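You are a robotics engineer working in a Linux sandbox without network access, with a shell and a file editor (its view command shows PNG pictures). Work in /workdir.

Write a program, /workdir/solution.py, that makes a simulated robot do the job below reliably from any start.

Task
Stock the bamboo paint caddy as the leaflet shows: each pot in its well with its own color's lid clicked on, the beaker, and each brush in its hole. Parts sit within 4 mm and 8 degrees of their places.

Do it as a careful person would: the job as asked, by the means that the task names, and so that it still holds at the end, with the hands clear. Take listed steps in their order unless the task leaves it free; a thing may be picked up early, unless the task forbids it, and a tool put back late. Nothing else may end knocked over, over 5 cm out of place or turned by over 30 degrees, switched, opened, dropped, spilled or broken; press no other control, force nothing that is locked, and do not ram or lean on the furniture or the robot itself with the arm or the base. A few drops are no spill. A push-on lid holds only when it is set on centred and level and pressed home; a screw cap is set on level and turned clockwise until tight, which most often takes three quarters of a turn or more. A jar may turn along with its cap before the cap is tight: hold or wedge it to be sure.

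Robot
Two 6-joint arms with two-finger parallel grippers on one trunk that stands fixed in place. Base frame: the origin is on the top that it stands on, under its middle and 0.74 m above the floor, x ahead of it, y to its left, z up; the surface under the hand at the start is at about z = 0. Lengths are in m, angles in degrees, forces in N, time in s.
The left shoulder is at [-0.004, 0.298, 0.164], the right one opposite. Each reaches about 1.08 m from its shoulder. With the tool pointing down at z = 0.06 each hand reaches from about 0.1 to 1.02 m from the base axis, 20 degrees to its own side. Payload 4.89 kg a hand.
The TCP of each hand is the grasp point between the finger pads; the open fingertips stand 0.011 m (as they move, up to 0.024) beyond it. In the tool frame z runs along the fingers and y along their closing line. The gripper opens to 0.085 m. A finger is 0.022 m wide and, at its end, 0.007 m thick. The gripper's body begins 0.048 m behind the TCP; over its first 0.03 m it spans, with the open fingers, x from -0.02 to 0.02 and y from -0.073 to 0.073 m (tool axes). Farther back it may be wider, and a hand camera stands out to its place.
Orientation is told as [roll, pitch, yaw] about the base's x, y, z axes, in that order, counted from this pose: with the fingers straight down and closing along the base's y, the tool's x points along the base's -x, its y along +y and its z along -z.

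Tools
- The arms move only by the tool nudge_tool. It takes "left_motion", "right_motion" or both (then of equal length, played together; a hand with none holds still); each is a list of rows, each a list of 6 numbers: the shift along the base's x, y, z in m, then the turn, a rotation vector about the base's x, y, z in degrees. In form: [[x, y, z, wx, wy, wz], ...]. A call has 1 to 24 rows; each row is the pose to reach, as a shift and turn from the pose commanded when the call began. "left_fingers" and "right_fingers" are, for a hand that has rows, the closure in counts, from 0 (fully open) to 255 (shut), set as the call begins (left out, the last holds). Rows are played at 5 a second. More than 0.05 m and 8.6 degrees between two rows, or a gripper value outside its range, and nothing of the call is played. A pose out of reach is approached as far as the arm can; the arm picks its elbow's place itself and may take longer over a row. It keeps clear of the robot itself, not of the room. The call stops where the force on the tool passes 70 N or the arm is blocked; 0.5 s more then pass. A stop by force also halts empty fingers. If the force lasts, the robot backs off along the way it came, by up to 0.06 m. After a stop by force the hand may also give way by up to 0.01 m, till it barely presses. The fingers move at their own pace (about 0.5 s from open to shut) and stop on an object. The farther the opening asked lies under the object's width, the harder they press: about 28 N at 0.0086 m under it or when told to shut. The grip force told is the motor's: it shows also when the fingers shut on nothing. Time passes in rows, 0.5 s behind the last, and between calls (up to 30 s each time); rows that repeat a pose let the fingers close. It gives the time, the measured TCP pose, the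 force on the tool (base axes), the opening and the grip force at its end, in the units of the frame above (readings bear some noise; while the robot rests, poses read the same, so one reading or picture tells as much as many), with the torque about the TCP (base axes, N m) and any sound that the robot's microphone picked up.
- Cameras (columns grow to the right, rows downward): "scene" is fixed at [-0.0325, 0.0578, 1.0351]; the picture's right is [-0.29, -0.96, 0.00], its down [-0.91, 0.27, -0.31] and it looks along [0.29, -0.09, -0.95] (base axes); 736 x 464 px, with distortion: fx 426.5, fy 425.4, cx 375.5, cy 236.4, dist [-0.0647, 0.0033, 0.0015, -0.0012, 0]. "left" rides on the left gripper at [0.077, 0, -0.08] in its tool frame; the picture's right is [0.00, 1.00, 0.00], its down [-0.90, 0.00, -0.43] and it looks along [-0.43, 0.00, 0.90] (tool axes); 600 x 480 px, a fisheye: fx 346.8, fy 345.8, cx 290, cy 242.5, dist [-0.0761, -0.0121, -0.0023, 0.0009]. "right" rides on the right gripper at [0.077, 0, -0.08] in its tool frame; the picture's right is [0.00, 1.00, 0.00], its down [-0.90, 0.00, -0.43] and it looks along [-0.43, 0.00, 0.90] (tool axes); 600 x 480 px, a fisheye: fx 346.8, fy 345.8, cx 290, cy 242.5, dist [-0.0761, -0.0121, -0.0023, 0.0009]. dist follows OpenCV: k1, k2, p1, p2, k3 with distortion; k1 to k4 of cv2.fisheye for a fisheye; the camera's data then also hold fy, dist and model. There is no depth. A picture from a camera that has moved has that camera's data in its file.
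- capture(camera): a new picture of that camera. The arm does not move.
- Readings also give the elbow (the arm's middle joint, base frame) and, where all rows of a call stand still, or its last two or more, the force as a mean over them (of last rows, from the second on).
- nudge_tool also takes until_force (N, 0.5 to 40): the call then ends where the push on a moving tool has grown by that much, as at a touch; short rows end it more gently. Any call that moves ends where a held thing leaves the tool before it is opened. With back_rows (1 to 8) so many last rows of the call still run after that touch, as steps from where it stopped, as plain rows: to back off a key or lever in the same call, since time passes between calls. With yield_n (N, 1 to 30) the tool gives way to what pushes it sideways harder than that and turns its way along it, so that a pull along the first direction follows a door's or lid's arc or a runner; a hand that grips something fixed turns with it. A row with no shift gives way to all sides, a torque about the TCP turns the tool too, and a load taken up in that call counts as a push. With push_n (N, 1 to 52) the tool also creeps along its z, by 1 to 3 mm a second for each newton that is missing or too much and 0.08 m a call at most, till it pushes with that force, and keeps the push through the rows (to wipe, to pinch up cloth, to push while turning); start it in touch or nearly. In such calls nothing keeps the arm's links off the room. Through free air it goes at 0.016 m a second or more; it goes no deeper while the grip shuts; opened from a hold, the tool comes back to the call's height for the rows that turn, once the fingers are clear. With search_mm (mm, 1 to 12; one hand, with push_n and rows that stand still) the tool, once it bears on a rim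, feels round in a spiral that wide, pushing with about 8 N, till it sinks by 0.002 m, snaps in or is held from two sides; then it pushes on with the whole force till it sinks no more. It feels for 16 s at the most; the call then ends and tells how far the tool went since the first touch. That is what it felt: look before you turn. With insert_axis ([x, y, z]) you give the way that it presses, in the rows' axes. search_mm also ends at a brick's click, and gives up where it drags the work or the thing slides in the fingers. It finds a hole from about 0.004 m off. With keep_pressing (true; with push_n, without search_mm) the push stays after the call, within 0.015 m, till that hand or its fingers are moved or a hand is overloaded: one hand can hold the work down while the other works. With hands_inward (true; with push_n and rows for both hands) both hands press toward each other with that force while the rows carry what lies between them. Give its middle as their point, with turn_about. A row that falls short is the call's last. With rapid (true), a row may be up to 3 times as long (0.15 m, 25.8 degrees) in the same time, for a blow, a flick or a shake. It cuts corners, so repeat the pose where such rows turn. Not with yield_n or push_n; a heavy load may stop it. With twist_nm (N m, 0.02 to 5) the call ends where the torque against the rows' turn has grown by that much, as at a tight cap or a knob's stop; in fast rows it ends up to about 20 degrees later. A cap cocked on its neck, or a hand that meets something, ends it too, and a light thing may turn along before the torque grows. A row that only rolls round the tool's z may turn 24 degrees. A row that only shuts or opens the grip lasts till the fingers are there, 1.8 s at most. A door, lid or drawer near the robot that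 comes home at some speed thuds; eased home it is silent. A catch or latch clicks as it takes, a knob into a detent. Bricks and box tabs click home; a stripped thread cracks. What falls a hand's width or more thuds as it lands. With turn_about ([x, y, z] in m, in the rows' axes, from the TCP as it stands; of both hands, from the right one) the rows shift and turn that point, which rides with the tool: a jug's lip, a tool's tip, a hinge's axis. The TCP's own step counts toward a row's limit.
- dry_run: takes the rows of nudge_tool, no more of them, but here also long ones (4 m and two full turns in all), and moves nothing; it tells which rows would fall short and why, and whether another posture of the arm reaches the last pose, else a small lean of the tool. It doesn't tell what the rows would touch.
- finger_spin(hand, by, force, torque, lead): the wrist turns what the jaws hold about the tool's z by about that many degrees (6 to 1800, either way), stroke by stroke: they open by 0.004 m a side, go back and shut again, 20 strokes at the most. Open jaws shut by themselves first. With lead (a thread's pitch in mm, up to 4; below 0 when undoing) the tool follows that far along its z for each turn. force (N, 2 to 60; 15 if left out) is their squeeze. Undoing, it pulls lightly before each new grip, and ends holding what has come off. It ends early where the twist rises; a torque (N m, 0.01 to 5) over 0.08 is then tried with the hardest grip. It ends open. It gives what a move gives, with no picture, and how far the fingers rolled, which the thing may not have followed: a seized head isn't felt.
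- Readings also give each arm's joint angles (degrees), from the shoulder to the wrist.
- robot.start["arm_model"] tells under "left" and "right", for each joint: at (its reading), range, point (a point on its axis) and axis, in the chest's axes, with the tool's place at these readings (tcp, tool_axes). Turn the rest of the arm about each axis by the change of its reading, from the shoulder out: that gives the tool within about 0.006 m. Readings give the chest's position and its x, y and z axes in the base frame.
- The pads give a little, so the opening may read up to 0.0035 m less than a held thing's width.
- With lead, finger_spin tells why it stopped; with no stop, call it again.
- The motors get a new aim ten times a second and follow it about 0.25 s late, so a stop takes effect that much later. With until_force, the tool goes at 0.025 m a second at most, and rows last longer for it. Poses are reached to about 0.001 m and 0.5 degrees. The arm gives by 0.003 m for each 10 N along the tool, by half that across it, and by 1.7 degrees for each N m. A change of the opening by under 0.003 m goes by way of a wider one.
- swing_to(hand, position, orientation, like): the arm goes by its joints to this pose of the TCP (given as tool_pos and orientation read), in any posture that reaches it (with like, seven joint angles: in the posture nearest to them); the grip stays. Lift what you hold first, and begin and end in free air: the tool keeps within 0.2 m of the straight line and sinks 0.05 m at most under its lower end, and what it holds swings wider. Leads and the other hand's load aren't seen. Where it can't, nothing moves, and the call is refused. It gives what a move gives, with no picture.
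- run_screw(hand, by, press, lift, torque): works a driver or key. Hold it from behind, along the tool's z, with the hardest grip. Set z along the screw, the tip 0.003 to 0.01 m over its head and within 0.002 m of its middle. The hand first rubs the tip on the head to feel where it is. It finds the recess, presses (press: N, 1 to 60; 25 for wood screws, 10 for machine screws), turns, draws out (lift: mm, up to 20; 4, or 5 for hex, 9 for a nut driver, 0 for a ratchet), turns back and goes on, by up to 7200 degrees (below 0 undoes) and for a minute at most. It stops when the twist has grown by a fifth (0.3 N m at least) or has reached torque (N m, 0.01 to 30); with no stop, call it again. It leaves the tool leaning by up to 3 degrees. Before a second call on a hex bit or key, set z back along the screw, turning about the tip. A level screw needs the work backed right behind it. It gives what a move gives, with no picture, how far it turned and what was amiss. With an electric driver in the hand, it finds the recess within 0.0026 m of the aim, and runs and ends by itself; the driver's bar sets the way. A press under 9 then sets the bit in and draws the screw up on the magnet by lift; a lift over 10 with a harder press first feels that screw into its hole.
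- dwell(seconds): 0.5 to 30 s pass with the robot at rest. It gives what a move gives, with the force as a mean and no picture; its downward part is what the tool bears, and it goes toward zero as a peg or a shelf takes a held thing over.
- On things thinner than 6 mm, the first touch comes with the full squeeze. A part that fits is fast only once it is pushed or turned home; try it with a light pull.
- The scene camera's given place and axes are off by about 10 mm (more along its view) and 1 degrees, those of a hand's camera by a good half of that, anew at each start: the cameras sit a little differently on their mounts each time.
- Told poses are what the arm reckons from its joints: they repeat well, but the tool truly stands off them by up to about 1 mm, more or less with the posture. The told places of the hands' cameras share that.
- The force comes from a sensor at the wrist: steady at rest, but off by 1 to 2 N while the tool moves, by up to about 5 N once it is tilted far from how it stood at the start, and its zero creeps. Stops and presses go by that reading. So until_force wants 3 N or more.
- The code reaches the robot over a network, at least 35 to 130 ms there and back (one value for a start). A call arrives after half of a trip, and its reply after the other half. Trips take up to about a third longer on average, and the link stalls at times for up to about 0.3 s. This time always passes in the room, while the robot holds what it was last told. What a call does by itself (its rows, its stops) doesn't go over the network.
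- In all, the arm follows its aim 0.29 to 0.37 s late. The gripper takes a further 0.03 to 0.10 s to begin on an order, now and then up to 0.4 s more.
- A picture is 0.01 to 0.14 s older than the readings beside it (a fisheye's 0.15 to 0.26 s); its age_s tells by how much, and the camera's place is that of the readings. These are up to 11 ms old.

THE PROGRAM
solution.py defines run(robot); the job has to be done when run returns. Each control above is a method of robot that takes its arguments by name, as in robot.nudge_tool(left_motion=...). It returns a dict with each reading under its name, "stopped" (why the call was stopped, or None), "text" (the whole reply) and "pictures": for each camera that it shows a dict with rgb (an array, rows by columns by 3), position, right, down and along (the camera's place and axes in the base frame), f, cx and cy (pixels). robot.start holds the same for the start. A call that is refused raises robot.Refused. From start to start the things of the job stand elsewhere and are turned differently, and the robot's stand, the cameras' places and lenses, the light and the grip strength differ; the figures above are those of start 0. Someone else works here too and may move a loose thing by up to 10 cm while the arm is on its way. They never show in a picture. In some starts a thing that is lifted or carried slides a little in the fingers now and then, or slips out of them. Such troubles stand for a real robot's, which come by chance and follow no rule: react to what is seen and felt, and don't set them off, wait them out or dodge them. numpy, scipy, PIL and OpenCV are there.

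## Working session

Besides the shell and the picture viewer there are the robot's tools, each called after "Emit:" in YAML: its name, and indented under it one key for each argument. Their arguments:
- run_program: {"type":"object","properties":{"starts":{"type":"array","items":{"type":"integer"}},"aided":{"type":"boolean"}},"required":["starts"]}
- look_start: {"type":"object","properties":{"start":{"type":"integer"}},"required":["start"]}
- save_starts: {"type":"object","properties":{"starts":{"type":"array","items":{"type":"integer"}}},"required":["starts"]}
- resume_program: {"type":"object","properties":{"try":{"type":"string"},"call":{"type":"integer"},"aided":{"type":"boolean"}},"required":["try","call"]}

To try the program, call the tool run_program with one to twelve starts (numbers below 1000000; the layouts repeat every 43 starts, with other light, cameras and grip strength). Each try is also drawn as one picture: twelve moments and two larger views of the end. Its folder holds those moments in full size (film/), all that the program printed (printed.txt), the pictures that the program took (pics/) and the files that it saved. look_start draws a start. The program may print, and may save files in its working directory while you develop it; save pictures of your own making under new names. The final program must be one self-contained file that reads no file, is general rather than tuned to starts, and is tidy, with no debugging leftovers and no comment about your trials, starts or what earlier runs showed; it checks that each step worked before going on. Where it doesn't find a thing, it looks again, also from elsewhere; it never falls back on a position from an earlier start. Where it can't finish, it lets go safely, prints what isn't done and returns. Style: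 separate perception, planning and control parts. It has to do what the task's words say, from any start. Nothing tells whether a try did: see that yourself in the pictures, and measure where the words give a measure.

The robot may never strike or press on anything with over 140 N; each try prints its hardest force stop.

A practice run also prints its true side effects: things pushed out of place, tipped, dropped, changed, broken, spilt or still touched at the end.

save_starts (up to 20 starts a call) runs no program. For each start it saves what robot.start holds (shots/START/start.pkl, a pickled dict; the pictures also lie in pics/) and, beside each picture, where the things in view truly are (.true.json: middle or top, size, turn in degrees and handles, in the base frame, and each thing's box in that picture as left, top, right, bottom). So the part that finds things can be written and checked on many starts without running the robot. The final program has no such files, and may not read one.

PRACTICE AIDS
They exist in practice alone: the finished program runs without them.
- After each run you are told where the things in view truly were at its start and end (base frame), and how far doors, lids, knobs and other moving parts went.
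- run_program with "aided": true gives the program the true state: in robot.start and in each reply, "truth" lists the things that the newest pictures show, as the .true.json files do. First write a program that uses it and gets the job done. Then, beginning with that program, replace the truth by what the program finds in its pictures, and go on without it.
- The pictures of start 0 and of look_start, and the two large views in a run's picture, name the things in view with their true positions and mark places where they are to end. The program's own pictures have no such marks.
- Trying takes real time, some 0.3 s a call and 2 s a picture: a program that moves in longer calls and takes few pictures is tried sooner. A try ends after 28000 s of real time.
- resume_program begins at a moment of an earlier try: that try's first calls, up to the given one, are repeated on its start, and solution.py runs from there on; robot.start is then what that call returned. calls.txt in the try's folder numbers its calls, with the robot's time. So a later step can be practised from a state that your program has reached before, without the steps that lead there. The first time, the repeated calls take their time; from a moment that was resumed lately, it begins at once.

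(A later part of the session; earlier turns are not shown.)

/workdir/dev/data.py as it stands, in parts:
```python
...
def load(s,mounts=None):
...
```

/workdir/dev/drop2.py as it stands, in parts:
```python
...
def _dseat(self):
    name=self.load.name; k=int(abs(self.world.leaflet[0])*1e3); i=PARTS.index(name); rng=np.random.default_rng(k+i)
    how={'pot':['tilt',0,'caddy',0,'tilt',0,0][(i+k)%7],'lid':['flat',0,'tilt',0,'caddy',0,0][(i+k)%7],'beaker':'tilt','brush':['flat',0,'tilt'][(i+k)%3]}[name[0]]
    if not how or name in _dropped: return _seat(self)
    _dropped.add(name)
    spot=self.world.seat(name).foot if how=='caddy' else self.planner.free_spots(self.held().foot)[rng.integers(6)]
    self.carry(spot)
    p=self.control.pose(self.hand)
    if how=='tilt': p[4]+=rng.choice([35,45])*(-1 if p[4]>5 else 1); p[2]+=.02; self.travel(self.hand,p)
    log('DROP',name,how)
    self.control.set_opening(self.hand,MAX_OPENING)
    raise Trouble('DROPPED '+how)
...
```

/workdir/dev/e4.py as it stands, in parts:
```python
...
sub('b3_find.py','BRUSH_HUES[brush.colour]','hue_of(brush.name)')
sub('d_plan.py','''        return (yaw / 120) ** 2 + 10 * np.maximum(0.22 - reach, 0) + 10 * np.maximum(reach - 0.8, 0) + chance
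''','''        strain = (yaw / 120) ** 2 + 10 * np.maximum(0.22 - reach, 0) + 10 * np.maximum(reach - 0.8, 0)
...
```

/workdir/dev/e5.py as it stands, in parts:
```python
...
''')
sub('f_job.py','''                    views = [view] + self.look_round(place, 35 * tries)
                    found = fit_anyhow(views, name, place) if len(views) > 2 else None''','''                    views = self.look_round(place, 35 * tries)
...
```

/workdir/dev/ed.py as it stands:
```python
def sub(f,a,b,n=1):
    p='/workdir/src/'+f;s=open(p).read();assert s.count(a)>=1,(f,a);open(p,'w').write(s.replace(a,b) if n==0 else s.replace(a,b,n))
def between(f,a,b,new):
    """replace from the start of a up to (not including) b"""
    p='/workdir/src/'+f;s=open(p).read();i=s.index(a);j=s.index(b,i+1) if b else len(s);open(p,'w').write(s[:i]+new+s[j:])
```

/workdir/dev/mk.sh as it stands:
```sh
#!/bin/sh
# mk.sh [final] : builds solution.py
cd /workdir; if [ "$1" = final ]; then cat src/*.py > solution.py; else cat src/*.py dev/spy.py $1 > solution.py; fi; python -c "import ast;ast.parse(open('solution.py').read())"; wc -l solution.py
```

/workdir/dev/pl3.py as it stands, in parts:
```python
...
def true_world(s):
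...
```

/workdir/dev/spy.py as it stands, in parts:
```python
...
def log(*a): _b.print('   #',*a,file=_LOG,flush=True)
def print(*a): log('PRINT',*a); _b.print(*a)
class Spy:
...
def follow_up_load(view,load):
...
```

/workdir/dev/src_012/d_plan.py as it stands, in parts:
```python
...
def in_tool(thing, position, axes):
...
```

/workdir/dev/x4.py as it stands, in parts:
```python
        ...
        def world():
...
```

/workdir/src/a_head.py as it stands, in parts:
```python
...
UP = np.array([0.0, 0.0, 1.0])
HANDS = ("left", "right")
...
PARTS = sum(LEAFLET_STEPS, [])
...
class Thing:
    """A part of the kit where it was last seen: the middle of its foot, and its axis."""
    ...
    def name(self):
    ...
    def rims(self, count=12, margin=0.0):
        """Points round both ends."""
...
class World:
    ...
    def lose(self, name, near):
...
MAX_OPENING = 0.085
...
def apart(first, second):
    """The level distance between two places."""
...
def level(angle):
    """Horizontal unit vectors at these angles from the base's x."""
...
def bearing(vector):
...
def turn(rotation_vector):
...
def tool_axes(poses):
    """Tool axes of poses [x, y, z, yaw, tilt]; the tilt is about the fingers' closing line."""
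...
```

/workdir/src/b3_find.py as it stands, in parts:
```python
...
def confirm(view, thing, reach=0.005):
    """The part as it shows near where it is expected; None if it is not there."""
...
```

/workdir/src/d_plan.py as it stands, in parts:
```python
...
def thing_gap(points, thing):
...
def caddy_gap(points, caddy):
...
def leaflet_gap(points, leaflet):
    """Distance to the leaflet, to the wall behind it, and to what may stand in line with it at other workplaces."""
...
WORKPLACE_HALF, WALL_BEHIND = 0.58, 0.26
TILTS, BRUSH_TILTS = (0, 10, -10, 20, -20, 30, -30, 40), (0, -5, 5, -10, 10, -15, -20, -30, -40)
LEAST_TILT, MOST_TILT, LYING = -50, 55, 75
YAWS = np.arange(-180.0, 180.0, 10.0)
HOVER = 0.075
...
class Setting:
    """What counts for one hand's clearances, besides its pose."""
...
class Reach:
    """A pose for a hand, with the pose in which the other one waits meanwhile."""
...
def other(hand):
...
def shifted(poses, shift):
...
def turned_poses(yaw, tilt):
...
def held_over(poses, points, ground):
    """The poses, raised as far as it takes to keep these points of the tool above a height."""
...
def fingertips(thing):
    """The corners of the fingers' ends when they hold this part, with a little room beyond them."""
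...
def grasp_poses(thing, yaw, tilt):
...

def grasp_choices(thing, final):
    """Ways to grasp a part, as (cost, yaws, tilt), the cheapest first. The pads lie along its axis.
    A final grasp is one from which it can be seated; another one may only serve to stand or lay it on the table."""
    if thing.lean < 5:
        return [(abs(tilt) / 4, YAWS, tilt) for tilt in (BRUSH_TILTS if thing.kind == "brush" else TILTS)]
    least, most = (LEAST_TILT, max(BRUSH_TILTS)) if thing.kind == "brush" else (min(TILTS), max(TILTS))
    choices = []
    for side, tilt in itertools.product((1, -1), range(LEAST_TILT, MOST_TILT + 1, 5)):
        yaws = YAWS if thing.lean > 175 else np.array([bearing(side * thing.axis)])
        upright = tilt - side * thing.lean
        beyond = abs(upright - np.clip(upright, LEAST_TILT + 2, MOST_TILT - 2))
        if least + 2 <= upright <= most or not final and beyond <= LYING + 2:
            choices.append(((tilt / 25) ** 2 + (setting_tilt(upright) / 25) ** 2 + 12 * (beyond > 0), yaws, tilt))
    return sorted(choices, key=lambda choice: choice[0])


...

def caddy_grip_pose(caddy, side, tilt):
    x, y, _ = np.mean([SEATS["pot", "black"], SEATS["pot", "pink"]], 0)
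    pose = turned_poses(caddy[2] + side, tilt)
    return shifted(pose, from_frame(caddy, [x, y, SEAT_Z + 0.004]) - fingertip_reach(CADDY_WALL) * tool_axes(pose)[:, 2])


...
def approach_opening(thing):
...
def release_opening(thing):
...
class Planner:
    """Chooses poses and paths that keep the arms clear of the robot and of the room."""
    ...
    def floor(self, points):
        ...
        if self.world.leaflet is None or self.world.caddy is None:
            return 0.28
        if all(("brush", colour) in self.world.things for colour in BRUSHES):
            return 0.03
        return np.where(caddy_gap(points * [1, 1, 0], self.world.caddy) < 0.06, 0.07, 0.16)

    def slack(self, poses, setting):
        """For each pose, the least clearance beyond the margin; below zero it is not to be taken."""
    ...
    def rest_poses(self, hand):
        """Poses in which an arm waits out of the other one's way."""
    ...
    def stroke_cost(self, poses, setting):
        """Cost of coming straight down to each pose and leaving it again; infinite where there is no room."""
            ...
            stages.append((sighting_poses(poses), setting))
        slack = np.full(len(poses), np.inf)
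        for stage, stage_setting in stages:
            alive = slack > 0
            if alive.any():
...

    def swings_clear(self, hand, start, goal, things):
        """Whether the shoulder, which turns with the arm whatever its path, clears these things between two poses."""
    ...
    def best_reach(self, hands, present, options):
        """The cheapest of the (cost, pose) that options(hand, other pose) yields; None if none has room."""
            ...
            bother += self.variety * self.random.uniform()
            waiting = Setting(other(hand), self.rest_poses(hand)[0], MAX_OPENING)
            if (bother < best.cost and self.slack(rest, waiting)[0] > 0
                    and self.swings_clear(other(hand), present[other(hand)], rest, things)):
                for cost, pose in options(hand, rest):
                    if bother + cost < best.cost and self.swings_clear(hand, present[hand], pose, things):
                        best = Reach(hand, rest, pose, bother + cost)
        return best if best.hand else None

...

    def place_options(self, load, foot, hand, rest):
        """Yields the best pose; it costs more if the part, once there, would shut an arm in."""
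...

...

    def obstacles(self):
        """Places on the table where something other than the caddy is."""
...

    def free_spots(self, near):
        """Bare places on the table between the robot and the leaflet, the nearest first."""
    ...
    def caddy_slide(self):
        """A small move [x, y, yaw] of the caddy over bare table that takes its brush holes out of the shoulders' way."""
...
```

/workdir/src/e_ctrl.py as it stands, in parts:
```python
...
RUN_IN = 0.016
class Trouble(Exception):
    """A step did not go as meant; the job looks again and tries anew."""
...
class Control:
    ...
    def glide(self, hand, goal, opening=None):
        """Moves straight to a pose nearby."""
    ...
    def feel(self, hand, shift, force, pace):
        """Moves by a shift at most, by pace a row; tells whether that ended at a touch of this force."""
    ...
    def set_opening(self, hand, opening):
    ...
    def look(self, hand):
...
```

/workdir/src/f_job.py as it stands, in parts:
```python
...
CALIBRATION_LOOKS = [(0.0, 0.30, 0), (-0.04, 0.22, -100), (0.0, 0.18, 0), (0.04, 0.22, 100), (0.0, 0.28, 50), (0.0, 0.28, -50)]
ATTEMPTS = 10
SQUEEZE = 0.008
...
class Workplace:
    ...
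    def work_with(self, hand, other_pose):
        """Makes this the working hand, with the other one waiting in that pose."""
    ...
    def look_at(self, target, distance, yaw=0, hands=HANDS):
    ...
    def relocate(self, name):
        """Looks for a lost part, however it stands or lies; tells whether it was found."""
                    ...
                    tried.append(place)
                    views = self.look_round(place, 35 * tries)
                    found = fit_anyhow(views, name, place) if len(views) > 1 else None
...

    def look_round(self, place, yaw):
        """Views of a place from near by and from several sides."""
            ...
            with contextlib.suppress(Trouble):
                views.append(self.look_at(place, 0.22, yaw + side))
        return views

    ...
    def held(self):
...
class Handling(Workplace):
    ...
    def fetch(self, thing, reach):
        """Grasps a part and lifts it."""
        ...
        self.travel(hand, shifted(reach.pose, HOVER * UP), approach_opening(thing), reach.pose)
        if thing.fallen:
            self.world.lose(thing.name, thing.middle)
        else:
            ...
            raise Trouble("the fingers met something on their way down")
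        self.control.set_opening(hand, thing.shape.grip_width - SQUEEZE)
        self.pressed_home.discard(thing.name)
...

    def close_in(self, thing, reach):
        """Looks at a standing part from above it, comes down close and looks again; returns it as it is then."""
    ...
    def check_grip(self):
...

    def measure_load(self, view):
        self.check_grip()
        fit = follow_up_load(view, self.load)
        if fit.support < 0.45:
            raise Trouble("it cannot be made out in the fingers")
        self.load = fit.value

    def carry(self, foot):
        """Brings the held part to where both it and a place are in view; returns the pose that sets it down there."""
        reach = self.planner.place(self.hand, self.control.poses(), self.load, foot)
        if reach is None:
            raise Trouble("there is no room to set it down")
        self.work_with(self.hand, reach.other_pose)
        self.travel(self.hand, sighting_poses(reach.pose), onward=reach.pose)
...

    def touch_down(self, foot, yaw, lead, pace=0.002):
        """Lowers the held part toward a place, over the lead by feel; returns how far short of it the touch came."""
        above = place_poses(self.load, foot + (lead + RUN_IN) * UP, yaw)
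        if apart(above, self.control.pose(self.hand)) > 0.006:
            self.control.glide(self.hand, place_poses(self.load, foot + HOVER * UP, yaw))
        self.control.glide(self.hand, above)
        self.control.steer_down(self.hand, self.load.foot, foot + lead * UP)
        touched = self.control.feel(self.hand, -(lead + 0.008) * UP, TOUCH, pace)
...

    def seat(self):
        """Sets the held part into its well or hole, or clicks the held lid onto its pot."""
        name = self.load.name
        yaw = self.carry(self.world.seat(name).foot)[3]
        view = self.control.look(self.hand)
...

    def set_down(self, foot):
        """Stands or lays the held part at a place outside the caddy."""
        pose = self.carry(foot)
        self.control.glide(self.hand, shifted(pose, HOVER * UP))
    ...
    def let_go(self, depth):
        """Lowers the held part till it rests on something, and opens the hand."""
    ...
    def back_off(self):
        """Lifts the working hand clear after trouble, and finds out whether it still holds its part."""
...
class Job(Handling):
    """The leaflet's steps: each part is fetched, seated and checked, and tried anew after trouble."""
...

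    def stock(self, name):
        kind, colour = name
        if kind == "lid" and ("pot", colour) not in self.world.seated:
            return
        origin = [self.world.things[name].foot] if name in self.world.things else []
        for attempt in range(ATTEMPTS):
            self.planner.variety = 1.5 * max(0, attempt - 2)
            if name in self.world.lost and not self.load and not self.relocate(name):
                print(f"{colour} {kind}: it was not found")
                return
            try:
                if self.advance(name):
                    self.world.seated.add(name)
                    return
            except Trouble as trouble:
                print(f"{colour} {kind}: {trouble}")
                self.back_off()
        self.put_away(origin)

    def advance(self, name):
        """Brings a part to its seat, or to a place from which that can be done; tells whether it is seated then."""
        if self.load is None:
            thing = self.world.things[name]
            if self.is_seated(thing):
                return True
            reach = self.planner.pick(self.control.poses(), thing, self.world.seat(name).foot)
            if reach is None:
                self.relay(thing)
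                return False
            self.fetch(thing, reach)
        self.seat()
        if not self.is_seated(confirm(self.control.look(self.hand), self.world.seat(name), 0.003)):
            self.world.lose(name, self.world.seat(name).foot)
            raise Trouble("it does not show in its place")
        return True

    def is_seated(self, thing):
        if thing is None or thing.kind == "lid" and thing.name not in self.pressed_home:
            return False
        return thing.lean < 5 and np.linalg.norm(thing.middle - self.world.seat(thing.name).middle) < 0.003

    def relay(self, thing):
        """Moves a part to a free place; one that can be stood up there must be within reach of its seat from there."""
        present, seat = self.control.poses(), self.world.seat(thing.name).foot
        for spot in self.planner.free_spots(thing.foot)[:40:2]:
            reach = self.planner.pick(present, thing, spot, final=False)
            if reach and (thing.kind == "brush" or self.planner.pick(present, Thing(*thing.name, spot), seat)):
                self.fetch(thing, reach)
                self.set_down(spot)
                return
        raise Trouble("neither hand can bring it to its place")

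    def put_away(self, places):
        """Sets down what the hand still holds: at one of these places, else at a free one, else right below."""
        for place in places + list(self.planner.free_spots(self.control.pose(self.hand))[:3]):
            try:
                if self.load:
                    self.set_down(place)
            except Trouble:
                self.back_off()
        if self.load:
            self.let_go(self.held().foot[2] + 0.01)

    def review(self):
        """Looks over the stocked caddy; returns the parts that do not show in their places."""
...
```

```bash
cd /workdir/dev; cat > e7.py <<'E'
from ed import *
P='d_plan.py';J='f_job.py'
sub(P,'LEAST_TILT, MOST_TILT, LYING = -50, 55, 75','LEAST_TILT, MOST_TILT = -50, 55\nRESTING_LEANS = {"pot": 81, "beaker": 84, "brush": 90, "lid": 76}')
between(P,'def grasp_choices','def caddy_grip_pose','''def grasp_choices(thing, target):
    """Ways to grasp a part so that it can be set down like the target, as (cost, yaws, tilt), the cheapest first.
    The pads lie along its axis, and on the way to its seat the camera must see it well."""
    tilts = BRUSH_TILTS if thing.kind == "brush" else TILTS
    if thing.lean < 5:
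        return [(abs(tilt) / 4, YAWS, tilt) for tilt in tilts]
    least, most = (LEAST_TILT, MOST_TILT) if target.fallen else (min(tilts), max(tilts))
    choices = []
    for side, tilt in itertools.product((1, -1), range(LEAST_TILT, MOST_TILT + 1, 5)):
        yaws = YAWS if thing.lean > 175 else np.array([bearing(side * thing.axis)])
        last_tilt = tilt + side * (target.lean - thing.lean)
        if least - 2 <= last_tilt <= most + 2:
            choices.append(((tilt / 25) ** 2 + (last_tilt / 25) ** 2, yaws, tilt))
    return sorted(choices, key=lambda choice: choice[0])


def place_poses(load, target, yaw):
    """Poses in which a held part is placed like the target; the yaw is free only for an upright one."""
    tilt = np.degrees(np.arctan2(load.axis[0], -load.axis[2]))
    if target.lean > 5:
        side = -np.sign(tilt)
        yaw, tilt = np.full_like(yaw, bearing(side * target.axis)), tilt + side * target.lean
    poses = turned_poses(yaw, tilt)
    poses = shifted(poses, target.foot - tool_axes(poses) @ load.foot)
    return held_over(poses, np.vstack([fingertips(load), load.rims()]), 0.0)


''')
sub(P,'(0, -5, 5, -10, 10, -15, -20, -30, -40)','(0, -5, 5, -10, 10, -15, -20, -30, -40, -47)')
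between(P,'''        if all(("brush", colour) in self.world.things''','''        return np.where(caddy_gap(points * [1''','''        if self.world.clutter is not None:
            return 0.03
''')
sub(P,'''        slack = np.full(len(poses), np.inf)
''','''        slack = np.where((LEAST_TILT - 10 < poses[:, 4]) & (poses[:, 4] < MOST_TILT + 5), np.inf, -1.0)
''')
between(P,'    def place_options','    def obstacles','''    def place_options(self, load, target, hand, rest):
        """Yields the best pose; it costs more if the part, once there, would shut an arm in."""
        poses = place_poses(load, target, YAWS)
        ignore = (load.name, ("pot", load.colour)) if load.kind == "lid" else (load.name,)
        cost = self.stroke_cost(poses, Setting(hand, rest, release_opening(load), load, ignore))
        pose = poses[cost.argmin()]
        shut_in = [not self.swings_clear(arm, start, self.rest_poses(arm)[0], [target])
                   for arm, start in ((hand, pose), (other(hand), rest))]
        yield cost.min() + 10 * sum(shut_in), pose

    def place(self, hand, present, load, target):
        """How to set a held part down like the target."""
        return self.best_reach([hand], present, functools.partial(self.place_options, load, target))

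    def pick(self, present, thing, target):
        """How to grasp a part so that the same hand can set it down like the target."""
        def options(hand, rest):
            least = np.inf
            for strain, yaws, tilt in grasp_choices(thing, target):
                if strain > least:
                    return
                poses = grasp_poses(thing, yaws, tilt)
                cost = strain + self.stroke_cost(poses, Setting(hand, rest, approach_opening(thing), ignore=(thing.name,)))
                if cost.min() < least:
                    pose = poses[cost.argmin()]
                    place_cost, _ = next(self.place_options(in_tool(thing, pose[:3], tool_axes(pose)), target, hand, rest))
                    least = min(least, cost.min() + place_cost)
                    yield cost.min() + place_cost, pose

        return self.best_reach(HANDS, present, options)

    def stopovers(self, thing):
        """The part at free places: standing there if it can, else lying this way or that. A lid lies on its edge."""
        spots, shape = self.free_spots(thing.foot)[:40], thing.shape
        axes = [turn(RESTING_LEANS[thing.kind] * way) @ UP for way in level(np.arange(0.0, 360.0, 45.0))]
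        standing = [Thing(*thing.name, spot, UP, True) for spot in spots[::2] if thing.kind != "brush"]
        return standing + [Thing(*thing.name, spot * [1, 1, 0] + shape.foot_radius * UP - shape.height / 2 * axis * [1, 1, 0], axis, True)
                           for spot in spots[::3] for axis in axes]

    def relay(self, present, thing):
        """A stopover from which a part can be seated, and how to grasp it to get it there; (None, None) if there is none."""
        for stopover in self.stopovers(thing):
            reach = self.pick(present, thing, stopover)
            rested = Thing(*thing.name, stopover.foot * [1, 1, 0], UP, True) if thing.kind == "lid" else stopover
            if reach and self.pick(present, rested, self.world.seat(thing.name)):
                return stopover, reach
        return None, None

''')
sub(P,'spot * [1, 1, 0] + shape.foot_radius','spot + shape.foot_radius')
between(J,'        if thing.fallen:\n','        self.control.set_opening(hand, thing.shape.grip_width - SQUEEZE)','''        if not thing.fallen:
            thing = self.close_in(thing, reach)
        pick = grasp_poses(thing, *reach.pose[3:])
        if self.control.feel(hand, (pick - self.control.pose(hand))[:3], 6.0, 0.005):
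            self.world.lose(thing.name, thing.middle)
            raise Trouble("the fingers met something on their way down")
''')
between(J,'    def carry','        self.work_with(self.hand, reach.other_pose)','''    def carry(self, target):
        """Brings the held part to where both it and its target are in view; returns the pose that sets it down there."""
        reach = self.planner.place(self.hand, self.control.poses(), self.load, target)
        if reach is None:
            raise Trouble("there is no room to set it down")
''')
sub(J,'''        above = place_poses(self.load, foot + (lead + RUN_IN) * UP, yaw)
        if apart(above, self.control.pose(self.hand)) > 0.006:
            self.control.glide(self.hand, place_poses(self.load, foot + HOVER * UP, yaw))
        self.control.glide(self.hand, above)
''','''        pose = place_poses(self.load, Thing(*self.load.name, foot), yaw)
        if apart(pose, self.control.pose(self.hand)) > 0.006:
            self.control.glide(self.hand, shifted(pose, HOVER * UP))
        self.control.glide(self.hand, shifted(pose, (lead + RUN_IN) * UP))
''')
between(J,'    def measure_load','    def carry','''    def measure_load(self, view):
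        self.check_grip()
        before, fit = self.load, follow_up_load(view, self.load)
        if fit.support < 0.45:
            raise Trouble("it cannot be made out in the fingers")
        self.load = fit.value
        if np.linalg.norm(self.load.axis - before.axis) > np.radians(5):
            raise Trouble("it has turned in the fingers")

''')
sub(J,'yaw = self.carry(self.world.seat(name).foot)[3]','yaw = self.carry(self.world.seat(name))[3]')
sub(J,'''    def set_down(self, foot):
        """Stands or lays the held part at a place outside the caddy."""
        pose = self.carry(foot)''','''    def set_down(self, target):
        """Stands or lays the held part at a place outside the caddy."""
        pose = self.carry(target)''')
sub(J,'''views = self.look_round(place, 35 * tries)''','''views = self.look_round(place, 0.28 if name[0] == "brush" else 0.22, 35 * tries)''')
sub(J,'''def look_round(self, place, yaw)''','''def look_round(self, place, distance, yaw)''')
sub(J,'''self.look_at(place, 0.22, yaw + side)''','''self.look_at(place, distance, yaw + side)''')
between(J,'    def stock(','    def is_seated','''    def stock(self, name):
        kind, colour = name
        if kind == "lid" and ("pot", colour) not in self.world.seated:
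            return
        setbacks = 0
        for attempt in range(ATTEMPTS):
            self.planner.variety = 1.5 * max(0, attempt - 2)
            if name in self.world.lost and not self.relocate(name):
                print(f"{colour} {kind}: it was not found")
                return
            try:
                if self.load and setbacks >= SETBACKS:
                    self.put_away()
                elif self.advance(name):
                    self.world.seated.add(name)
                    return
            except Trouble as trouble:
                print(f"{colour} {kind}: {trouble}")
                self.back_off()
            setbacks = setbacks + 1 if self.load else 0
        if self.load:
            self.put_away()

    def advance(self, name):
        """Brings a part to its seat, or to a place from which that can be done; tells whether it is seated then."""
        if self.load is None:
            thing = self.world.things[name]
            if self.is_seated(thing):
                return True
            reach = self.planner.pick(self.control.poses(), thing, self.world.seat(name))
            if reach is None:
                self.relay(thing)
                return False
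            self.fetch(thing, reach)
        self.seat()
        if not self.is_seated(confirm(self.control.look(self.hand), self.world.seat(name), 0.003)):
            self.world.lose(name, self.world.seat(name).foot)
            raise Trouble("it does not show in its place")
        return True

''')
between(J,'    def relay(','    def review','''    def relay(self, thing):
        stopover, reach = self.planner.relay(self.control.poses(), thing)
        if reach is None:
            raise Trouble("neither hand can bring it to its place")
        self.fetch(thing, reach)
        self.set_down(stopover)

    def put_away(self):
        """Sets the held part down: where it stood before, else at a free place, else right below."""
        before = self.world.things[self.load.name]
        for target in [before] * (not before.fallen) + self.planner.stopovers(self.held()):
            try:
                if self.load and self.planner.place(self.hand, self.control.poses(), self.load, target):
                    self.set_down(target)
            except Trouble:
                self.back_off()
        if self.load:
            self.let_go(self.held().foot[2] + 0.01)

''')
sub(J,'ATTEMPTS = 10','ATTEMPTS, SETBACKS = 12, 3')
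s=open('spy.py').read()
s=s.replace("def print(*a): log('PRINT',*a); _b.print(*a)","_said=[None]\ndef print(*a):\n    log('PRINT',*a)\n    if a!=_said[0]: _b.print(*[str(x)[:90] for x in a])\n    _said[0]=a")
open('spy.py','w').write(s)
E
python e7.py; cat pl3.py
```

```text
from data import *
import time,sys
from multiprocessing import Pool
LEAF=pickle.load(open('/workdir/dev/leaf.pkl','rb')) if os.path.exists('/workdir/dev/leaf.pkl') else {}
def true_world(s):
    w=tworld(truth(s));p=w.things['lid','pink'].foot
    w.leaflet=LEAF.get(s,np.array([.53,p[1]+.21,0]));w.clutter=pickle.load(open(f"clutter{s}.pkl","rb")) if os.path.exists(f"clutter{s}.pkl") else np.vstack([t.rims(12,.012) for t in w.things.values() if t.kind=="lid"])
    return w
def sim(s):
    w=true_world(s);P=Planner(start(s),w);t=time.time();out=[];pres={h:P.rest_poses(h)[0] for h in HANDS}
    def go(h,goal,opening,load=None):
        ok=P.route(pres[h],goal,Setting(h,pres[other(h)],opening,load,(load.name,) if load else ()),0) is not None
        if ok: pres[h]=goal
        return ok
    def park(h,rest):
        return go(other(h),rest,.06) or go(h,P.rest_poses(h)[0],.06) and go(other(h),rest,.06)
    sl=P.caddy_slide()
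    if sl.any():
        r=P.caddy_grasp(pres,sl);out.append(f'slide {sl*[1e3,1e3,1]} {P.crowding(w.caddy):.3f}->{P.crowding(w.caddy+sl):.3f} {r and (r.hand,r.pose[4])}');w.caddy=w.caddy+sl
    for step in LEAFLET_STEPS:
      for name in sorted(step,key=lambda n:n[0]=='brush' and P.crowding(w.caddy,[n[1]])):
        th=w.things[name];foot=w.seat(name).foot;r=P.pick(pres,th,foot)
        if r is None: out.append('###')
        else:
            h=r.hand;txt=h[0].upper()+(f'{r.pose[4]:.0f}' if r.pose[4] else '')+('(%.0f)'%r.cost if r.cost>12 else '')
            if not park(h,r.other_pose): txt+='!o'
            if not go(h,shifted(r.pose,HOVER*UP),approach_opening(th)): txt+='!p'
            load=in_tool(th,r.pose[:3],tool_axes(r.pose));q=P.place(h,pres,load,foot)
            if q is None: txt+='!!'
            else:
                if not park(h,q.other_pose): txt+='!O'
                if not go(h,sighting_poses(q.pose),th.shape.grip_width,load): txt+='!c'
                pres[h]=shifted(q.pose,HOVER*UP)
            out.append(txt)
        w.things[name]=w.seat(name)
    return f"{s} {' '.join(out)} {round(time.time()-t)}s"
if __name__=='__main__':
    with Pool(2) as p:
        for r in p.imap(sim,[int(a) for a in sys.argv[1:]] or range(43)): print(r,flush=True)
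```

```bash
cd /workdir/dev; cat > e8.py <<'E'
from ed import *
P='d_plan.py';J='f_job.py'
between(P,'    def stopovers','    def relay','''    def stopovers(self, thing):
        """The part at free places: standing there if it can, else lying this way or that. A lid lies on its edge."""
        spots, shape = self.free_spots(thing.foot)[:40], thing.shape
        axes = [turn(RESTING_LEANS[thing.kind] * way) @ UP for way in level(np.arange(0.0, 360.0, 45.0))]
        standing = [Thing(*thing.name, spot, UP, True) for spot in spots[::2]]
        lying = [Thing(*thing.name, spot + shape.foot_radius * UP - shape.height / 2 * axis * [1, 1, 0], axis, True)
                 for spot in spots[::3] for axis in axes]
        return lying if thing.kind == "brush" else standing + lying * bool(thing.lean > 60)

''')
sub(J,'''        """Sets the held part down: where it stood before, else at a free place, else right below."""
        before = self.world.things[self.load.name]
        for target in [before] * (not before.fallen) + self.planner.stopovers(self.held()):''','''        """Sets the held part down at a free place, or else right below."""
        for target in self.planner.stopovers(self.held()):''')
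E
python e8.py; sed -i 's/foot=w.seat(name).foot;/foot=w.seat(name);/' pl3.py; cat > pl4.py <<'E'
from pl3 import *
def sim(s):
    rng=np.random.default_rng(s);out=[];t0=time.time()
    for name,lean in ((('pot','yellow'),81),(('pot','pink'),81),(('pot','yellow'),180),(('lid','pink'),180),(('beaker','white'),84),(('brush','green'),90),(('brush','red'),90),(('brush','blue'),90)):
        w=true_world(s);P=Planner(start(s),w);w.caddy=w.caddy+P.caddy_slide();pres={h:P.rest_poses(h)[0] for h in HANDS}
        for n in PARTS[:PARTS.index(name)]: w.things[n]=w.seat(n)
        a=w.things[name].foot;b=w.seat(name).foot;sh=w.things[name].shape;del w.things[name]
        for _ in range(500):
            m=a+rng.uniform()*(b-a)+rng.normal(0,.05,3);m[2]=sh.height/2 if lean==180 else sh.foot_radius+.002
            ax=turn(lean*level(rng.uniform(0,360)))@UP;th=Thing(*name,m-sh.height/2*ax,ax,True);pts=np.vstack([th.rims(),m])
            if caddy_gap(pts,w.caddy).min()>0 and min(thing_gap(pts,t).min() for t in w.things.values())>0 and leaflet_gap(pts,w.leaflet).min()>0: break
        w.things[name]=th;r=P.pick(pres,th,w.seat(name))
        out.append('D' if r else 'r' if P.relay(pres,th)[1] else '#' if any(P.pick(pres,th,t) for t in P.stopovers(th)[:30]) else 'X')
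    return f"{s} {' '.join(out)} {time.time()-t0:.0f}s"
if __name__=='__main__':
    with Pool(2) as p:
        R=list(p.imap(sim,[int(a) for a in sys.argv[1:]] or range(0,43,2)))
    print('   '.join(R))
E
OMP_NUM_THREADS=1 timeout 560 python pl4.py
```

```text
(no output)
```

```bash
cd /workdir/dev; python - <<'E'
s=open('pl4.py').read()
s=s.replace("""        out.append('D' if r else 'r' if P.relay(pres,th)[1] else '#' if any(P.pick(pres,th,t) for t in P.stopovers(th)[:30]) else 'X')""","""        t1=time.time();k='D' if r else 'r' if P.relay(pres,th)[1] else 'X'
        out.append(k if r else f'{k}{time.time()-t1:.0f}'+(f'({m[0]:.2f},{m[1]:.2f},{bearing(ax):.0f})' if k=='X' else ''))""")
s=s[:s.index("        R=list(")]+"        for r in p.imap(sim,[int(a) for a in sys.argv[1:]] or range(0,43,2)): print(r,flush=True)\n"
open('pl4.py','w').write(s)
E
OMP_NUM_THREADS=1 timeout 550 python pl4.py
```

```text
0 D X68(0.66,0.18,132) r4 X16(0.50,-0.20,-71) D D X96(0.41,0.12,-154) r9 196s
2 D D r5 r2 D r27 r7 r23 67s
4 D D r4 r3 X115(0.51,0.18,65) r11 r5 X121(0.37,-0.24,164) 262s
```

```bash
cd /workdir/dev; cat > e9.py <<'E'
from ed import *
P='d_plan.py';J='f_job.py'
between(P,'    def pick(','    def stopovers','''    def picks(self, present, thing, targets):
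        """Yields for each target how to grasp a part so that the same hand can set it down so; None where none can."""
        @functools.cache
        def best_grasp(hand, rest, yaws, tilt):
            poses = grasp_poses(thing, np.array(yaws), tilt)
            cost = self.stroke_cost(poses, Setting(hand, np.array(rest), approach_opening(thing), ignore=(thing.name,)))
            return cost.min(), poses[cost.argmin()]

        def options(target, hand, rest):
            least = np.inf
            for strain, yaws, tilt in grasp_choices(thing, target):
                if strain > least:
                    return
                cost, pose = best_grasp(hand, tuple(rest), tuple(yaws), tilt)
                if strain + cost < least:
                    cost += strain + next(self.place_options(in_tool(thing, pose[:3], tool_axes(pose)), target, hand, rest))[0]
                    least = min(least, cost)
                    yield cost, pose

        for target in targets:
            yield self.best_reach(HANDS, present, functools.partial(options, target))

    def pick(self, present, thing):
        """How to grasp a part so that the same hand can seat it."""
        return next(self.picks(present, thing, [self.world.seat(thing.name)]))

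''')
between(P,'        for stopover in self.stopovers(thing):','                return stopover, reach','''        stopovers = self.stopovers(thing)
        for stopover, reach in zip(stopovers, self.picks(present, thing, stopovers)):
            rested = Thing(*thing.name, stopover.foot * [1, 1, 0], UP, True) if thing.kind == "lid" else stopover
            if reach and self.pick(present, rested):
''')
sub(P,'np.full_like(yaw, bearing(side * target.axis))','[bearing(side * target.axis)]')
sub(J,'self.planner.pick(self.control.poses(), thing, self.world.seat(name))','self.planner.pick(self.control.poses(), thing)')
between(P,'''            waiting = Setting(other(hand)''','''        return best if best.hand''','''            waiting = Setting(other(hand), self.rest_poses(hand)[0], MAX_OPENING)
            for cost, pose in options(hand, rest) if bother < best.cost else ():
                if (bother + cost < best.cost and self.swings_clear(hand, present[hand], pose, things)
                        and self.slack(rest, waiting)[0] > 0 and self.swings_clear(other(hand), present[other(hand)], rest, things)):
                    best = Reach(hand, rest, pose, bother + cost)
''')
E
python e9.py; sed -i 's/P.pick(pres,th,foot)/P.pick(pres,th)/' pl3.py; sed -i 's/P.pick(pres,th,w.seat(name))/P.pick(pres,th)/' pl4.py; OMP_NUM_THREADS=1 timeout 570 python pl4.py
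```

```text
0 D X1(0.66,0.18,132) r3 X1(0.50,-0.20,-71) D D X2(0.41,0.12,-154) r4 13s
2 D D r2 r1 D r7 r4 r4 21s
4 D D r3 r1 X2(0.51,0.18,65) r4 r3 X2(0.37,-0.24,164) 16s
6 D X1(0.03,0.07,-73) r3 r2 X2(0.31,-0.12,-101) X2(0.20,-0.46,-133) X91(0.37,-0.50,-68) r2 104s
8 D D r3 r1 X2(0.51,0.15,-41) D D D 11s
10 X2(0.52,0.02,-106) D X1(0.48,-0.06,-165) X1(0.48,-0.23,-85) D X3(0.36,-0.39,2) r4 D 13s
12 D D r2 r1 r1 r3 D D 13s
14 X2(0.51,0.14,116) r2 r3 r2 r1 D D X2(0.43,-0.42,-99) 13s
16 D X2(0.19,0.23,160) r3 r1 D r5 D D 13s
18 r3 D X1(0.19,-0.03,140) r1 D D r3 X2(0.16,-0.28,-82) 15s
20 D r2 r2 r2 r1 D r3 D 12s
22 X2(0.50,0.06,75) D r4 r1 r4 D r2 D 17s
24 D D r2 r2 r4 D X2(0.37,-0.17,-157) X2(0.28,-0.43,169) 14s
26 D r1 r2 r1 r1 r5 r3 X3(0.39,-0.43,21) 18s
28 r4 X2(0.30,0.08,-84) r4 r1 r1 r4 r4 D 21s
30 D r2 r4 r1 D D D r4 14s
32 D D r2 X1(0.27,-0.26,-0) D X2(0.40,-0.44,-41) D X2(0.42,-0.43,-138) 9s
34 D D r2 r1 D r5 D D 13s
36 X2(0.06,0.04,156) r4 X1(0.06,-0.05,-176) r1 X2(0.27,-0.10,-76) D D D 12s
38 D X2(0.11,0.05,135) r2 r1 X2(0.48,0.16,-84) r2 r2 r4 16s
40 D r2 r5 X1(0.42,-0.19,-171) D D r6 X2(0.39,-0.44,113) 20s
42 D D r2 r1 X2(0.49,0.09,49) r4 r5 X2(0.40,-0.21,80) 19s
```

```bash
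cd /workdir/dev; sed "s/'brush':\['flat',0,'tilt'\]/'brush':['flat','flat','tilt']/" drop2.py > drop3.py; cat >> drop3.py <<'E'
_order=Job.order
Job.order=lambda self:_order(self)[-4:]
E
cd ..; sh dev/mk.sh dev/drop3.py; python -c "import solution"
```

```text
2134 solution.py
```

Emit:
run_program:
  starts: [3,8]
  aided: true

```text
start 3: the program crashed; ended at 153 s after 72 calls; force stops 0; side effects: cd cup is still touched; picture: runs/017_start3/film.png
truly, at the start (base frame, m): bamboo paint caddy middle [0.38, -0.065, 0.012], turned -90.0 degrees; yellow paint pot middle [0.237, 0.036, 0.018], turned 124.0 degrees; orange paint pot middle [0.104, 0.129, 0.018], turned -25.0 degrees; pink paint pot middle [0.51, 0.183, 0.018], turned 66.0 degrees; purple paint pot middle [0.205, -0.125, 0.018], turned 107.0 degrees; blue paint pot middle [0.502, -0.027, 0.018], turned -40.0 degrees; teal paint pot middle [0.22, 0.174, 0.018], turned 179.0 degrees; black paint pot middle [0.354, 0.143, 0.018], turned -172.0 degrees; white beaker middle [0.369, 0.235, 0.031], turned 164.0 degrees; red mop brush middle [0.381, -0.444, 0.081], turned -87.0 degrees; green filbert brush middle [0.321, -0.447, 0.076], turned -87.0 degrees; blue detail brush middle [0.441, -0.441, 0.071], turned -87.0 degrees; yellow pot lid middle [0.263, -0.362, 0.024], turned -86.0 degrees; orange pot lid middle [0.18, -0.29, 0.024], turned -86.0 degrees; pink pot lid middle [0.413, -0.274, 0.024], turned -86.0 degrees; purple pot lid middle [0.185, -0.368, 0.024], turned -86.0 degrees
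truly, at the end (base frame, m): bamboo paint caddy middle [0.38, -0.065, 0.012], turned -90.0 degrees; yellow paint pot middle [0.237, 0.036, 0.018], turned 124.0 degrees; orange paint pot middle [0.104, 0.129, 0.018], turned -25.0 degrees; pink paint pot middle [0.51, 0.183, 0.018], turned 66.0 degrees; purple paint pot middle [0.205, -0.125, 0.018], turned 107.0 degrees; blue paint pot middle [0.502, -0.027, 0.018], turned -40.0 degrees; teal paint pot middle [0.22, 0.174, 0.018], turned 179.0 degrees; black paint pot middle [0.354, 0.143, 0.018], turned -172.0 degrees; white beaker middle [0.369, 0.235, 0.106], turned 164.0 degrees; red mop brush middle [0.381, -0.444, 0.081], turned -87.0 degrees; blue detail brush middle [0.441, -0.441, 0.071], turned -87.0 degrees; pink pot lid middle [0.413, -0.274, 0.024], turned -86.0 degrees; teal pot lid middle [0.258, -0.285, 0.024], turned -86.0 degrees; black pot lid middle [0.336, -0.279, 0.024], turned -86.0 degrees; dark blue tile middle [0.344, 0.42, 0.012], turned -90.0 degrees; light red tile middle [0.26, 0.39, 0.012], turned -90.0 degrees
Traceback (most recent call last):
  File "solution.py", line 2112, in run
    _run(Spy(robot))
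    ~~~~^^^^^^^^^^^^
  File "solution.py", line 2051, in run
    job.work()
    ~~~~~~~~^^
  File "solution.py", line 1944, in work
    self.stock(name)
    ~~~~~~~~~~^^^^^^
  File "solution.py", line 2094, in g
    r=f(self,*a,**k); after(self,a,r); return r
  File "solution.py", line 1974, in stock
    elif self.advance(name):
         ~~~~~~~~~~~~^^^^^^
  File "solution.py", line 1995, in advance
    self.seat()
    ~~~~~~~~~^^
  File "solution.py", line 2126, in _dseat
    self.carry(spot)
    ~~~~~~~~~~^^^^^^
  File "solution.py", line 1849, in carry
    reach = self.planner.place(self.hand, self.control.poses(), self.load, target)
  File "solution.py", line 1357, in place
    return self.best_reach([hand], present, functools.partial(self.place_options, load, target))
           ~~~~~~~~~~~~~~~^^^^^^^^^^^^^^^^^^^^^^^^^^^^^^^^^^^^^^^^^^^^^^^^^^^^^^^^^^^^^^^^^^^^^^
  File "solution.py", line 1326, in best_reach
    for cost, pose in options(hand, rest) if bother < best.cost else ():
                      ^^^^^^^^^^^^^^^^^^^^^^^^^^^^^^^^^^^^^^^^^^^^^^^^^
  File "solution.py", line 1347, in place_options
    poses = place_poses(load, target, YAWS)
  File "solution.py", line 1187, in place_poses
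    if target.lean > 5:
       ^^^^^^^^^^^
AttributeError: 'numpy.ndarray' object has no attribute 'lean'. Did you mean: 'mean'?

start 8: the program crashed; ended at 103 s after 49 calls; force stops 0; side effects: cd cup is still touched; picture: runs/017_start8/film.png
truly, at the start (base frame, m): bamboo paint caddy middle [0.445, -0.053, 0.012], turned -87.0 degrees; yellow paint pot middle [0.339, 0.192, 0.018], turned 36.0 degrees; orange paint pot middle [0.382, 0.29, 0.018], turned 177.0 degrees; pink paint pot middle [0.273, 0.027, 0.018], turned -126.0 degrees; purple paint pot middle [0.3, -0.165, 0.018], turned -78.0 degrees; blue paint pot middle [0.246, -0.083, 0.018], turned -96.0 degrees; teal paint pot middle [0.534, 0.252, 0.018], turned 100.0 degrees; black paint pot middle [0.168, -0.09, 0.018], turned 5.0 degrees; white beaker middle [0.458, 0.278, 0.031], turned -89.0 degrees; red mop brush middle [0.382, -0.452, 0.081], turned -93.0 degrees; green filbert brush middle [0.322, -0.449, 0.076], turned -93.0 degrees; blue detail brush middle [0.442, -0.455, 0.071], turned -93.0 degrees; yellow pot lid middle [0.309, -0.371, 0.024], turned -87.0 degrees; orange pot lid middle [0.227, -0.298, 0.024], turned -87.0 degrees; pink pot lid middle [0.461, -0.286, 0.024], turned -87.0 degrees; purple pot lid middle [0.231, -0.375, 0.024], turned -87.0 degrees
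truly, at the end (base frame, m): bamboo paint caddy middle [0.445, -0.053, 0.012], turned -87.0 degrees; yellow paint pot middle [0.339, 0.192, 0.018], turned 36.0 degrees; orange paint pot middle [0.382, 0.29, 0.018], turned 177.0 degrees; pink paint pot middle [0.273, 0.027, 0.018], turned -126.0 degrees; purple paint pot middle [0.3, -0.165, 0.018], turned -78.0 degrees; blue paint pot middle [0.246, -0.083, 0.018], turned -96.0 degrees; teal paint pot middle [0.534, 0.252, 0.018], turned 100.0 degrees; black paint pot middle [0.168, -0.09, 0.018], turned 5.0 degrees; white beaker middle [0.458, 0.278, 0.105], turned -89.0 degrees; red mop brush middle [0.382, -0.452, 0.081], turned -93.0 degrees; green filbert brush middle [0.322, -0.449, 0.076], turned -93.0 degrees; blue detail brush middle [0.442, -0.455, 0.071], turned -93.0 degrees; yellow pot lid middle [0.309, -0.371, 0.024], turned -87.0 degrees; orange pot lid middle [0.227, -0.298, 0.024], turned -87.0 degrees; pink pot lid middle [0.461, -0.286, 0.024], turned -87.0 degrees; purple pot lid middle [0.231, -0.375, 0.024], turned -87.0 degrees
Traceback (most recent call last):
  File "solution.py", line 2112, in run
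    _run(Spy(robot))
    ~~~~^^^^^^^^^^^^
  File "solution.py", line 2051, in run
    job.work()
    ~~~~~~~~^^
  File "solution.py", line 1944, in work
    self.stock(name)
    ~~~~~~~~~~^^^^^^
  File "solution.py", line 2094, in g
    r=f(self,*a,**k); after(self,a,r); return r
  File "solution.py", line 1974, in stock
    elif self.advance(name):
         ~~~~~~~~~~~~^^^^^^
  File "solution.py", line 1995, in advance
    self.seat()
    ~~~~~~~~~^^
  File "solution.py", line 2126, in _dseat
    self.carry(spot)
    ~~~~~~~~~~^^^^^^
  File "solution.py", line 1849, in carry
    reach = self.planner.place(self.hand, self.control.poses(), self.load, target)
  File "solution.py", line 1357, in place
    return self.best_reach([hand], present, functools.partial(self.place_options, load, target))
           ~~~~~~~~~~~~~~~^^^^^^^^^^^^^^^^^^^^^^^^^^^^^^^^^^^^^^^^^^^^^^^^^^^^^^^^^^^^^^^^^^^^^^
  File "solution.py", line 1326, in best_reach
    for cost, pose in options(hand, rest) if bother < best.cost else ():
                      ^^^^^^^^^^^^^^^^^^^^^^^^^^^^^^^^^^^^^^^^^^^^^^^^^
  File "solution.py", line 1347, in place_options
    poses = place_poses(load, target, YAWS)
  File "solution.py", line 1187, in place_poses
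    if target.lean > 5:
       ^^^^^^^^^^^
AttributeError: 'numpy.ndarray' object has no attribute 'lean'. Did you mean: 'mean'?
```

```bash
cd /workdir/dev; sed -i 's/self.carry(spot)/self.carry(Thing(*name,spot))/' drop2.py drop3.py; cd ..; sh dev/mk.sh dev/drop3.py; rm -rf runs/017_*
```

```text
2134 solution.py
```

Emit:
run_program:
  starts: [3,8]
  aided: true

```text
start 3: the program ran to its end; ended at 1017 s after 655 calls; force stops 0; side effects: none; picture: runs/018_start3/film.png
truly, at the start (base frame, m): bamboo paint caddy middle [0.38, -0.065, 0.012], turned -90.0 degrees; yellow paint pot middle [0.237, 0.036, 0.018], turned 124.0 degrees; orange paint pot middle [0.104, 0.129, 0.018], turned -25.0 degrees; pink paint pot middle [0.51, 0.183, 0.018], turned 66.0 degrees; purple paint pot middle [0.205, -0.125, 0.018], turned 107.0 degrees; blue paint pot middle [0.502, -0.027, 0.018], turned -40.0 degrees; teal paint pot middle [0.22, 0.174, 0.018], turned 179.0 degrees; black paint pot middle [0.354, 0.143, 0.018], turned -172.0 degrees; white beaker middle [0.369, 0.235, 0.031], turned 164.0 degrees; red mop brush middle [0.381, -0.444, 0.081], turned -87.0 degrees; green filbert brush middle [0.321, -0.447, 0.076], turned -87.0 degrees; blue detail brush middle [0.441, -0.441, 0.071], turned -87.0 degrees; yellow pot lid middle [0.263, -0.362, 0.024], turned -86.0 degrees; orange pot lid middle [0.18, -0.29, 0.024], turned -86.0 degrees; pink pot lid middle [0.413, -0.274, 0.024], turned -86.0 degrees; purple pot lid middle [0.185, -0.368, 0.024], turned -86.0 degrees
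truly, at the end (base frame, m): bamboo paint caddy middle [0.38, -0.065, 0.012], turned -90.0 degrees; yellow paint pot middle [0.237, 0.036, 0.018], turned 124.0 degrees; orange paint pot middle [0.104, 0.129, 0.018], turned -25.0 degrees; pink paint pot middle [0.51, 0.183, 0.018], turned 66.0 degrees; purple paint pot middle [0.205, -0.125, 0.018], turned 107.0 degrees; blue paint pot middle [0.502, -0.027, 0.018], turned -40.0 degrees; teal paint pot middle [0.22, 0.174, 0.018], turned 179.0 degrees; black paint pot middle [0.354, 0.143, 0.018], turned -172.0 degrees; white beaker middle [0.414, -0.139, 0.039], turned 134.0 degrees; red mop brush middle [0.359, 0.239, 0.075], turned -6.0 degrees; green filbert brush middle [0.16, -0.04, 0.07], turned -27.0 degrees; blue detail brush middle [0.335, -0.199, 0.073], turned 54.0 degrees; yellow pot lid middle [0.263, -0.362, 0.024], turned -86.0 degrees; orange pot lid middle [0.18, -0.29, 0.024], turned -86.0 degrees; pink pot lid middle [0.413, -0.274, 0.024], turned -86.0 degrees; purple pot lid middle [0.185, -0.368, 0.024], turned -86.0 degrees
white beaker: the right hand has no clear path
blue brush: the right hand has no clear path
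blue brush: stopped in row 14 (right hand): the held thing left the tool; the commanded po
green brush: DROPPED flat
green brush: it was not found
red brush: DROPPED flat
red brush: it was not found
Not done: black pot, teal pot, blue pot, purple pot, pink pot, orange pot, yellow pot, bla

start 8: the program ran to its end; ended at 770 s after 485 calls; force stops 0; side effects: none; picture: runs/018_start8/film.png
truly, at the start (base frame, m): bamboo paint caddy middle [0.445, -0.053, 0.012], turned -87.0 degrees; yellow paint pot middle [0.339, 0.192, 0.018], turned 36.0 degrees; orange paint pot middle [0.382, 0.29, 0.018], turned 177.0 degrees; pink paint pot middle [0.273, 0.027, 0.018], turned -126.0 degrees; purple paint pot middle [0.3, -0.165, 0.018], turned -78.0 degrees; blue paint pot middle [0.246, -0.083, 0.018], turned -96.0 degrees; teal paint pot middle [0.534, 0.252, 0.018], turned 100.0 degrees; black paint pot middle [0.168, -0.09, 0.018], turned 5.0 degrees; white beaker middle [0.458, 0.278, 0.031], turned -89.0 degrees; red mop brush middle [0.382, -0.452, 0.081], turned -93.0 degrees; green filbert brush middle [0.322, -0.449, 0.076], turned -93.0 degrees; blue detail brush middle [0.442, -0.455, 0.071], turned -93.0 degrees; yellow pot lid middle [0.309, -0.371, 0.024], turned -87.0 degrees; orange pot lid middle [0.227, -0.298, 0.024], turned -87.0 degrees; pink pot lid middle [0.461, -0.286, 0.024], turned -87.0 degrees; purple pot lid middle [0.231, -0.375, 0.024], turned -87.0 degrees
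truly, at the end (base frame, m): bamboo paint caddy middle [0.445, -0.053, 0.012], turned -87.0 degrees; yellow paint pot middle [0.339, 0.192, 0.018], turned 36.0 degrees; orange paint pot middle [0.382, 0.29, 0.018], turned 177.0 degrees; pink paint pot middle [0.273, 0.027, 0.018], turned -126.0 degrees; purple paint pot middle [0.3, -0.165, 0.018], turned -78.0 degrees; blue paint pot middle [0.246, -0.083, 0.018], turned -96.0 degrees; teal paint pot middle [0.534, 0.252, 0.018], turned 100.0 degrees; black paint pot middle [0.168, -0.09, 0.018], turned 5.0 degrees; white beaker middle [0.482, -0.124, 0.039], turned 126.0 degrees; red mop brush middle [0.16, 0.081, 0.075], turned 12.0 degrees; green filbert brush middle [0.452, -0.187, 0.078], turned -65.0 degrees; blue detail brush middle [0.405, -0.189, 0.073], turned -105.0 degrees; yellow pot lid middle [0.309, -0.371, 0.024], turned -87.0 degrees; orange pot lid middle [0.227, -0.298, 0.024], turned -87.0 degrees; pink pot lid middle [0.461, -0.286, 0.024], turned -87.0 degrees; purple pot lid middle [0.231, -0.375, 0.024], turned -87.0 degrees
white beaker: DROPPED tilt
blue brush: DROPPED tilt
green brush: DROPPED flat
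red brush: DROPPED flat
red brush: it was not found
Not done: black pot, teal pot, blue pot, purple pot, pink pot, orange pot, yellow pot, bla
```

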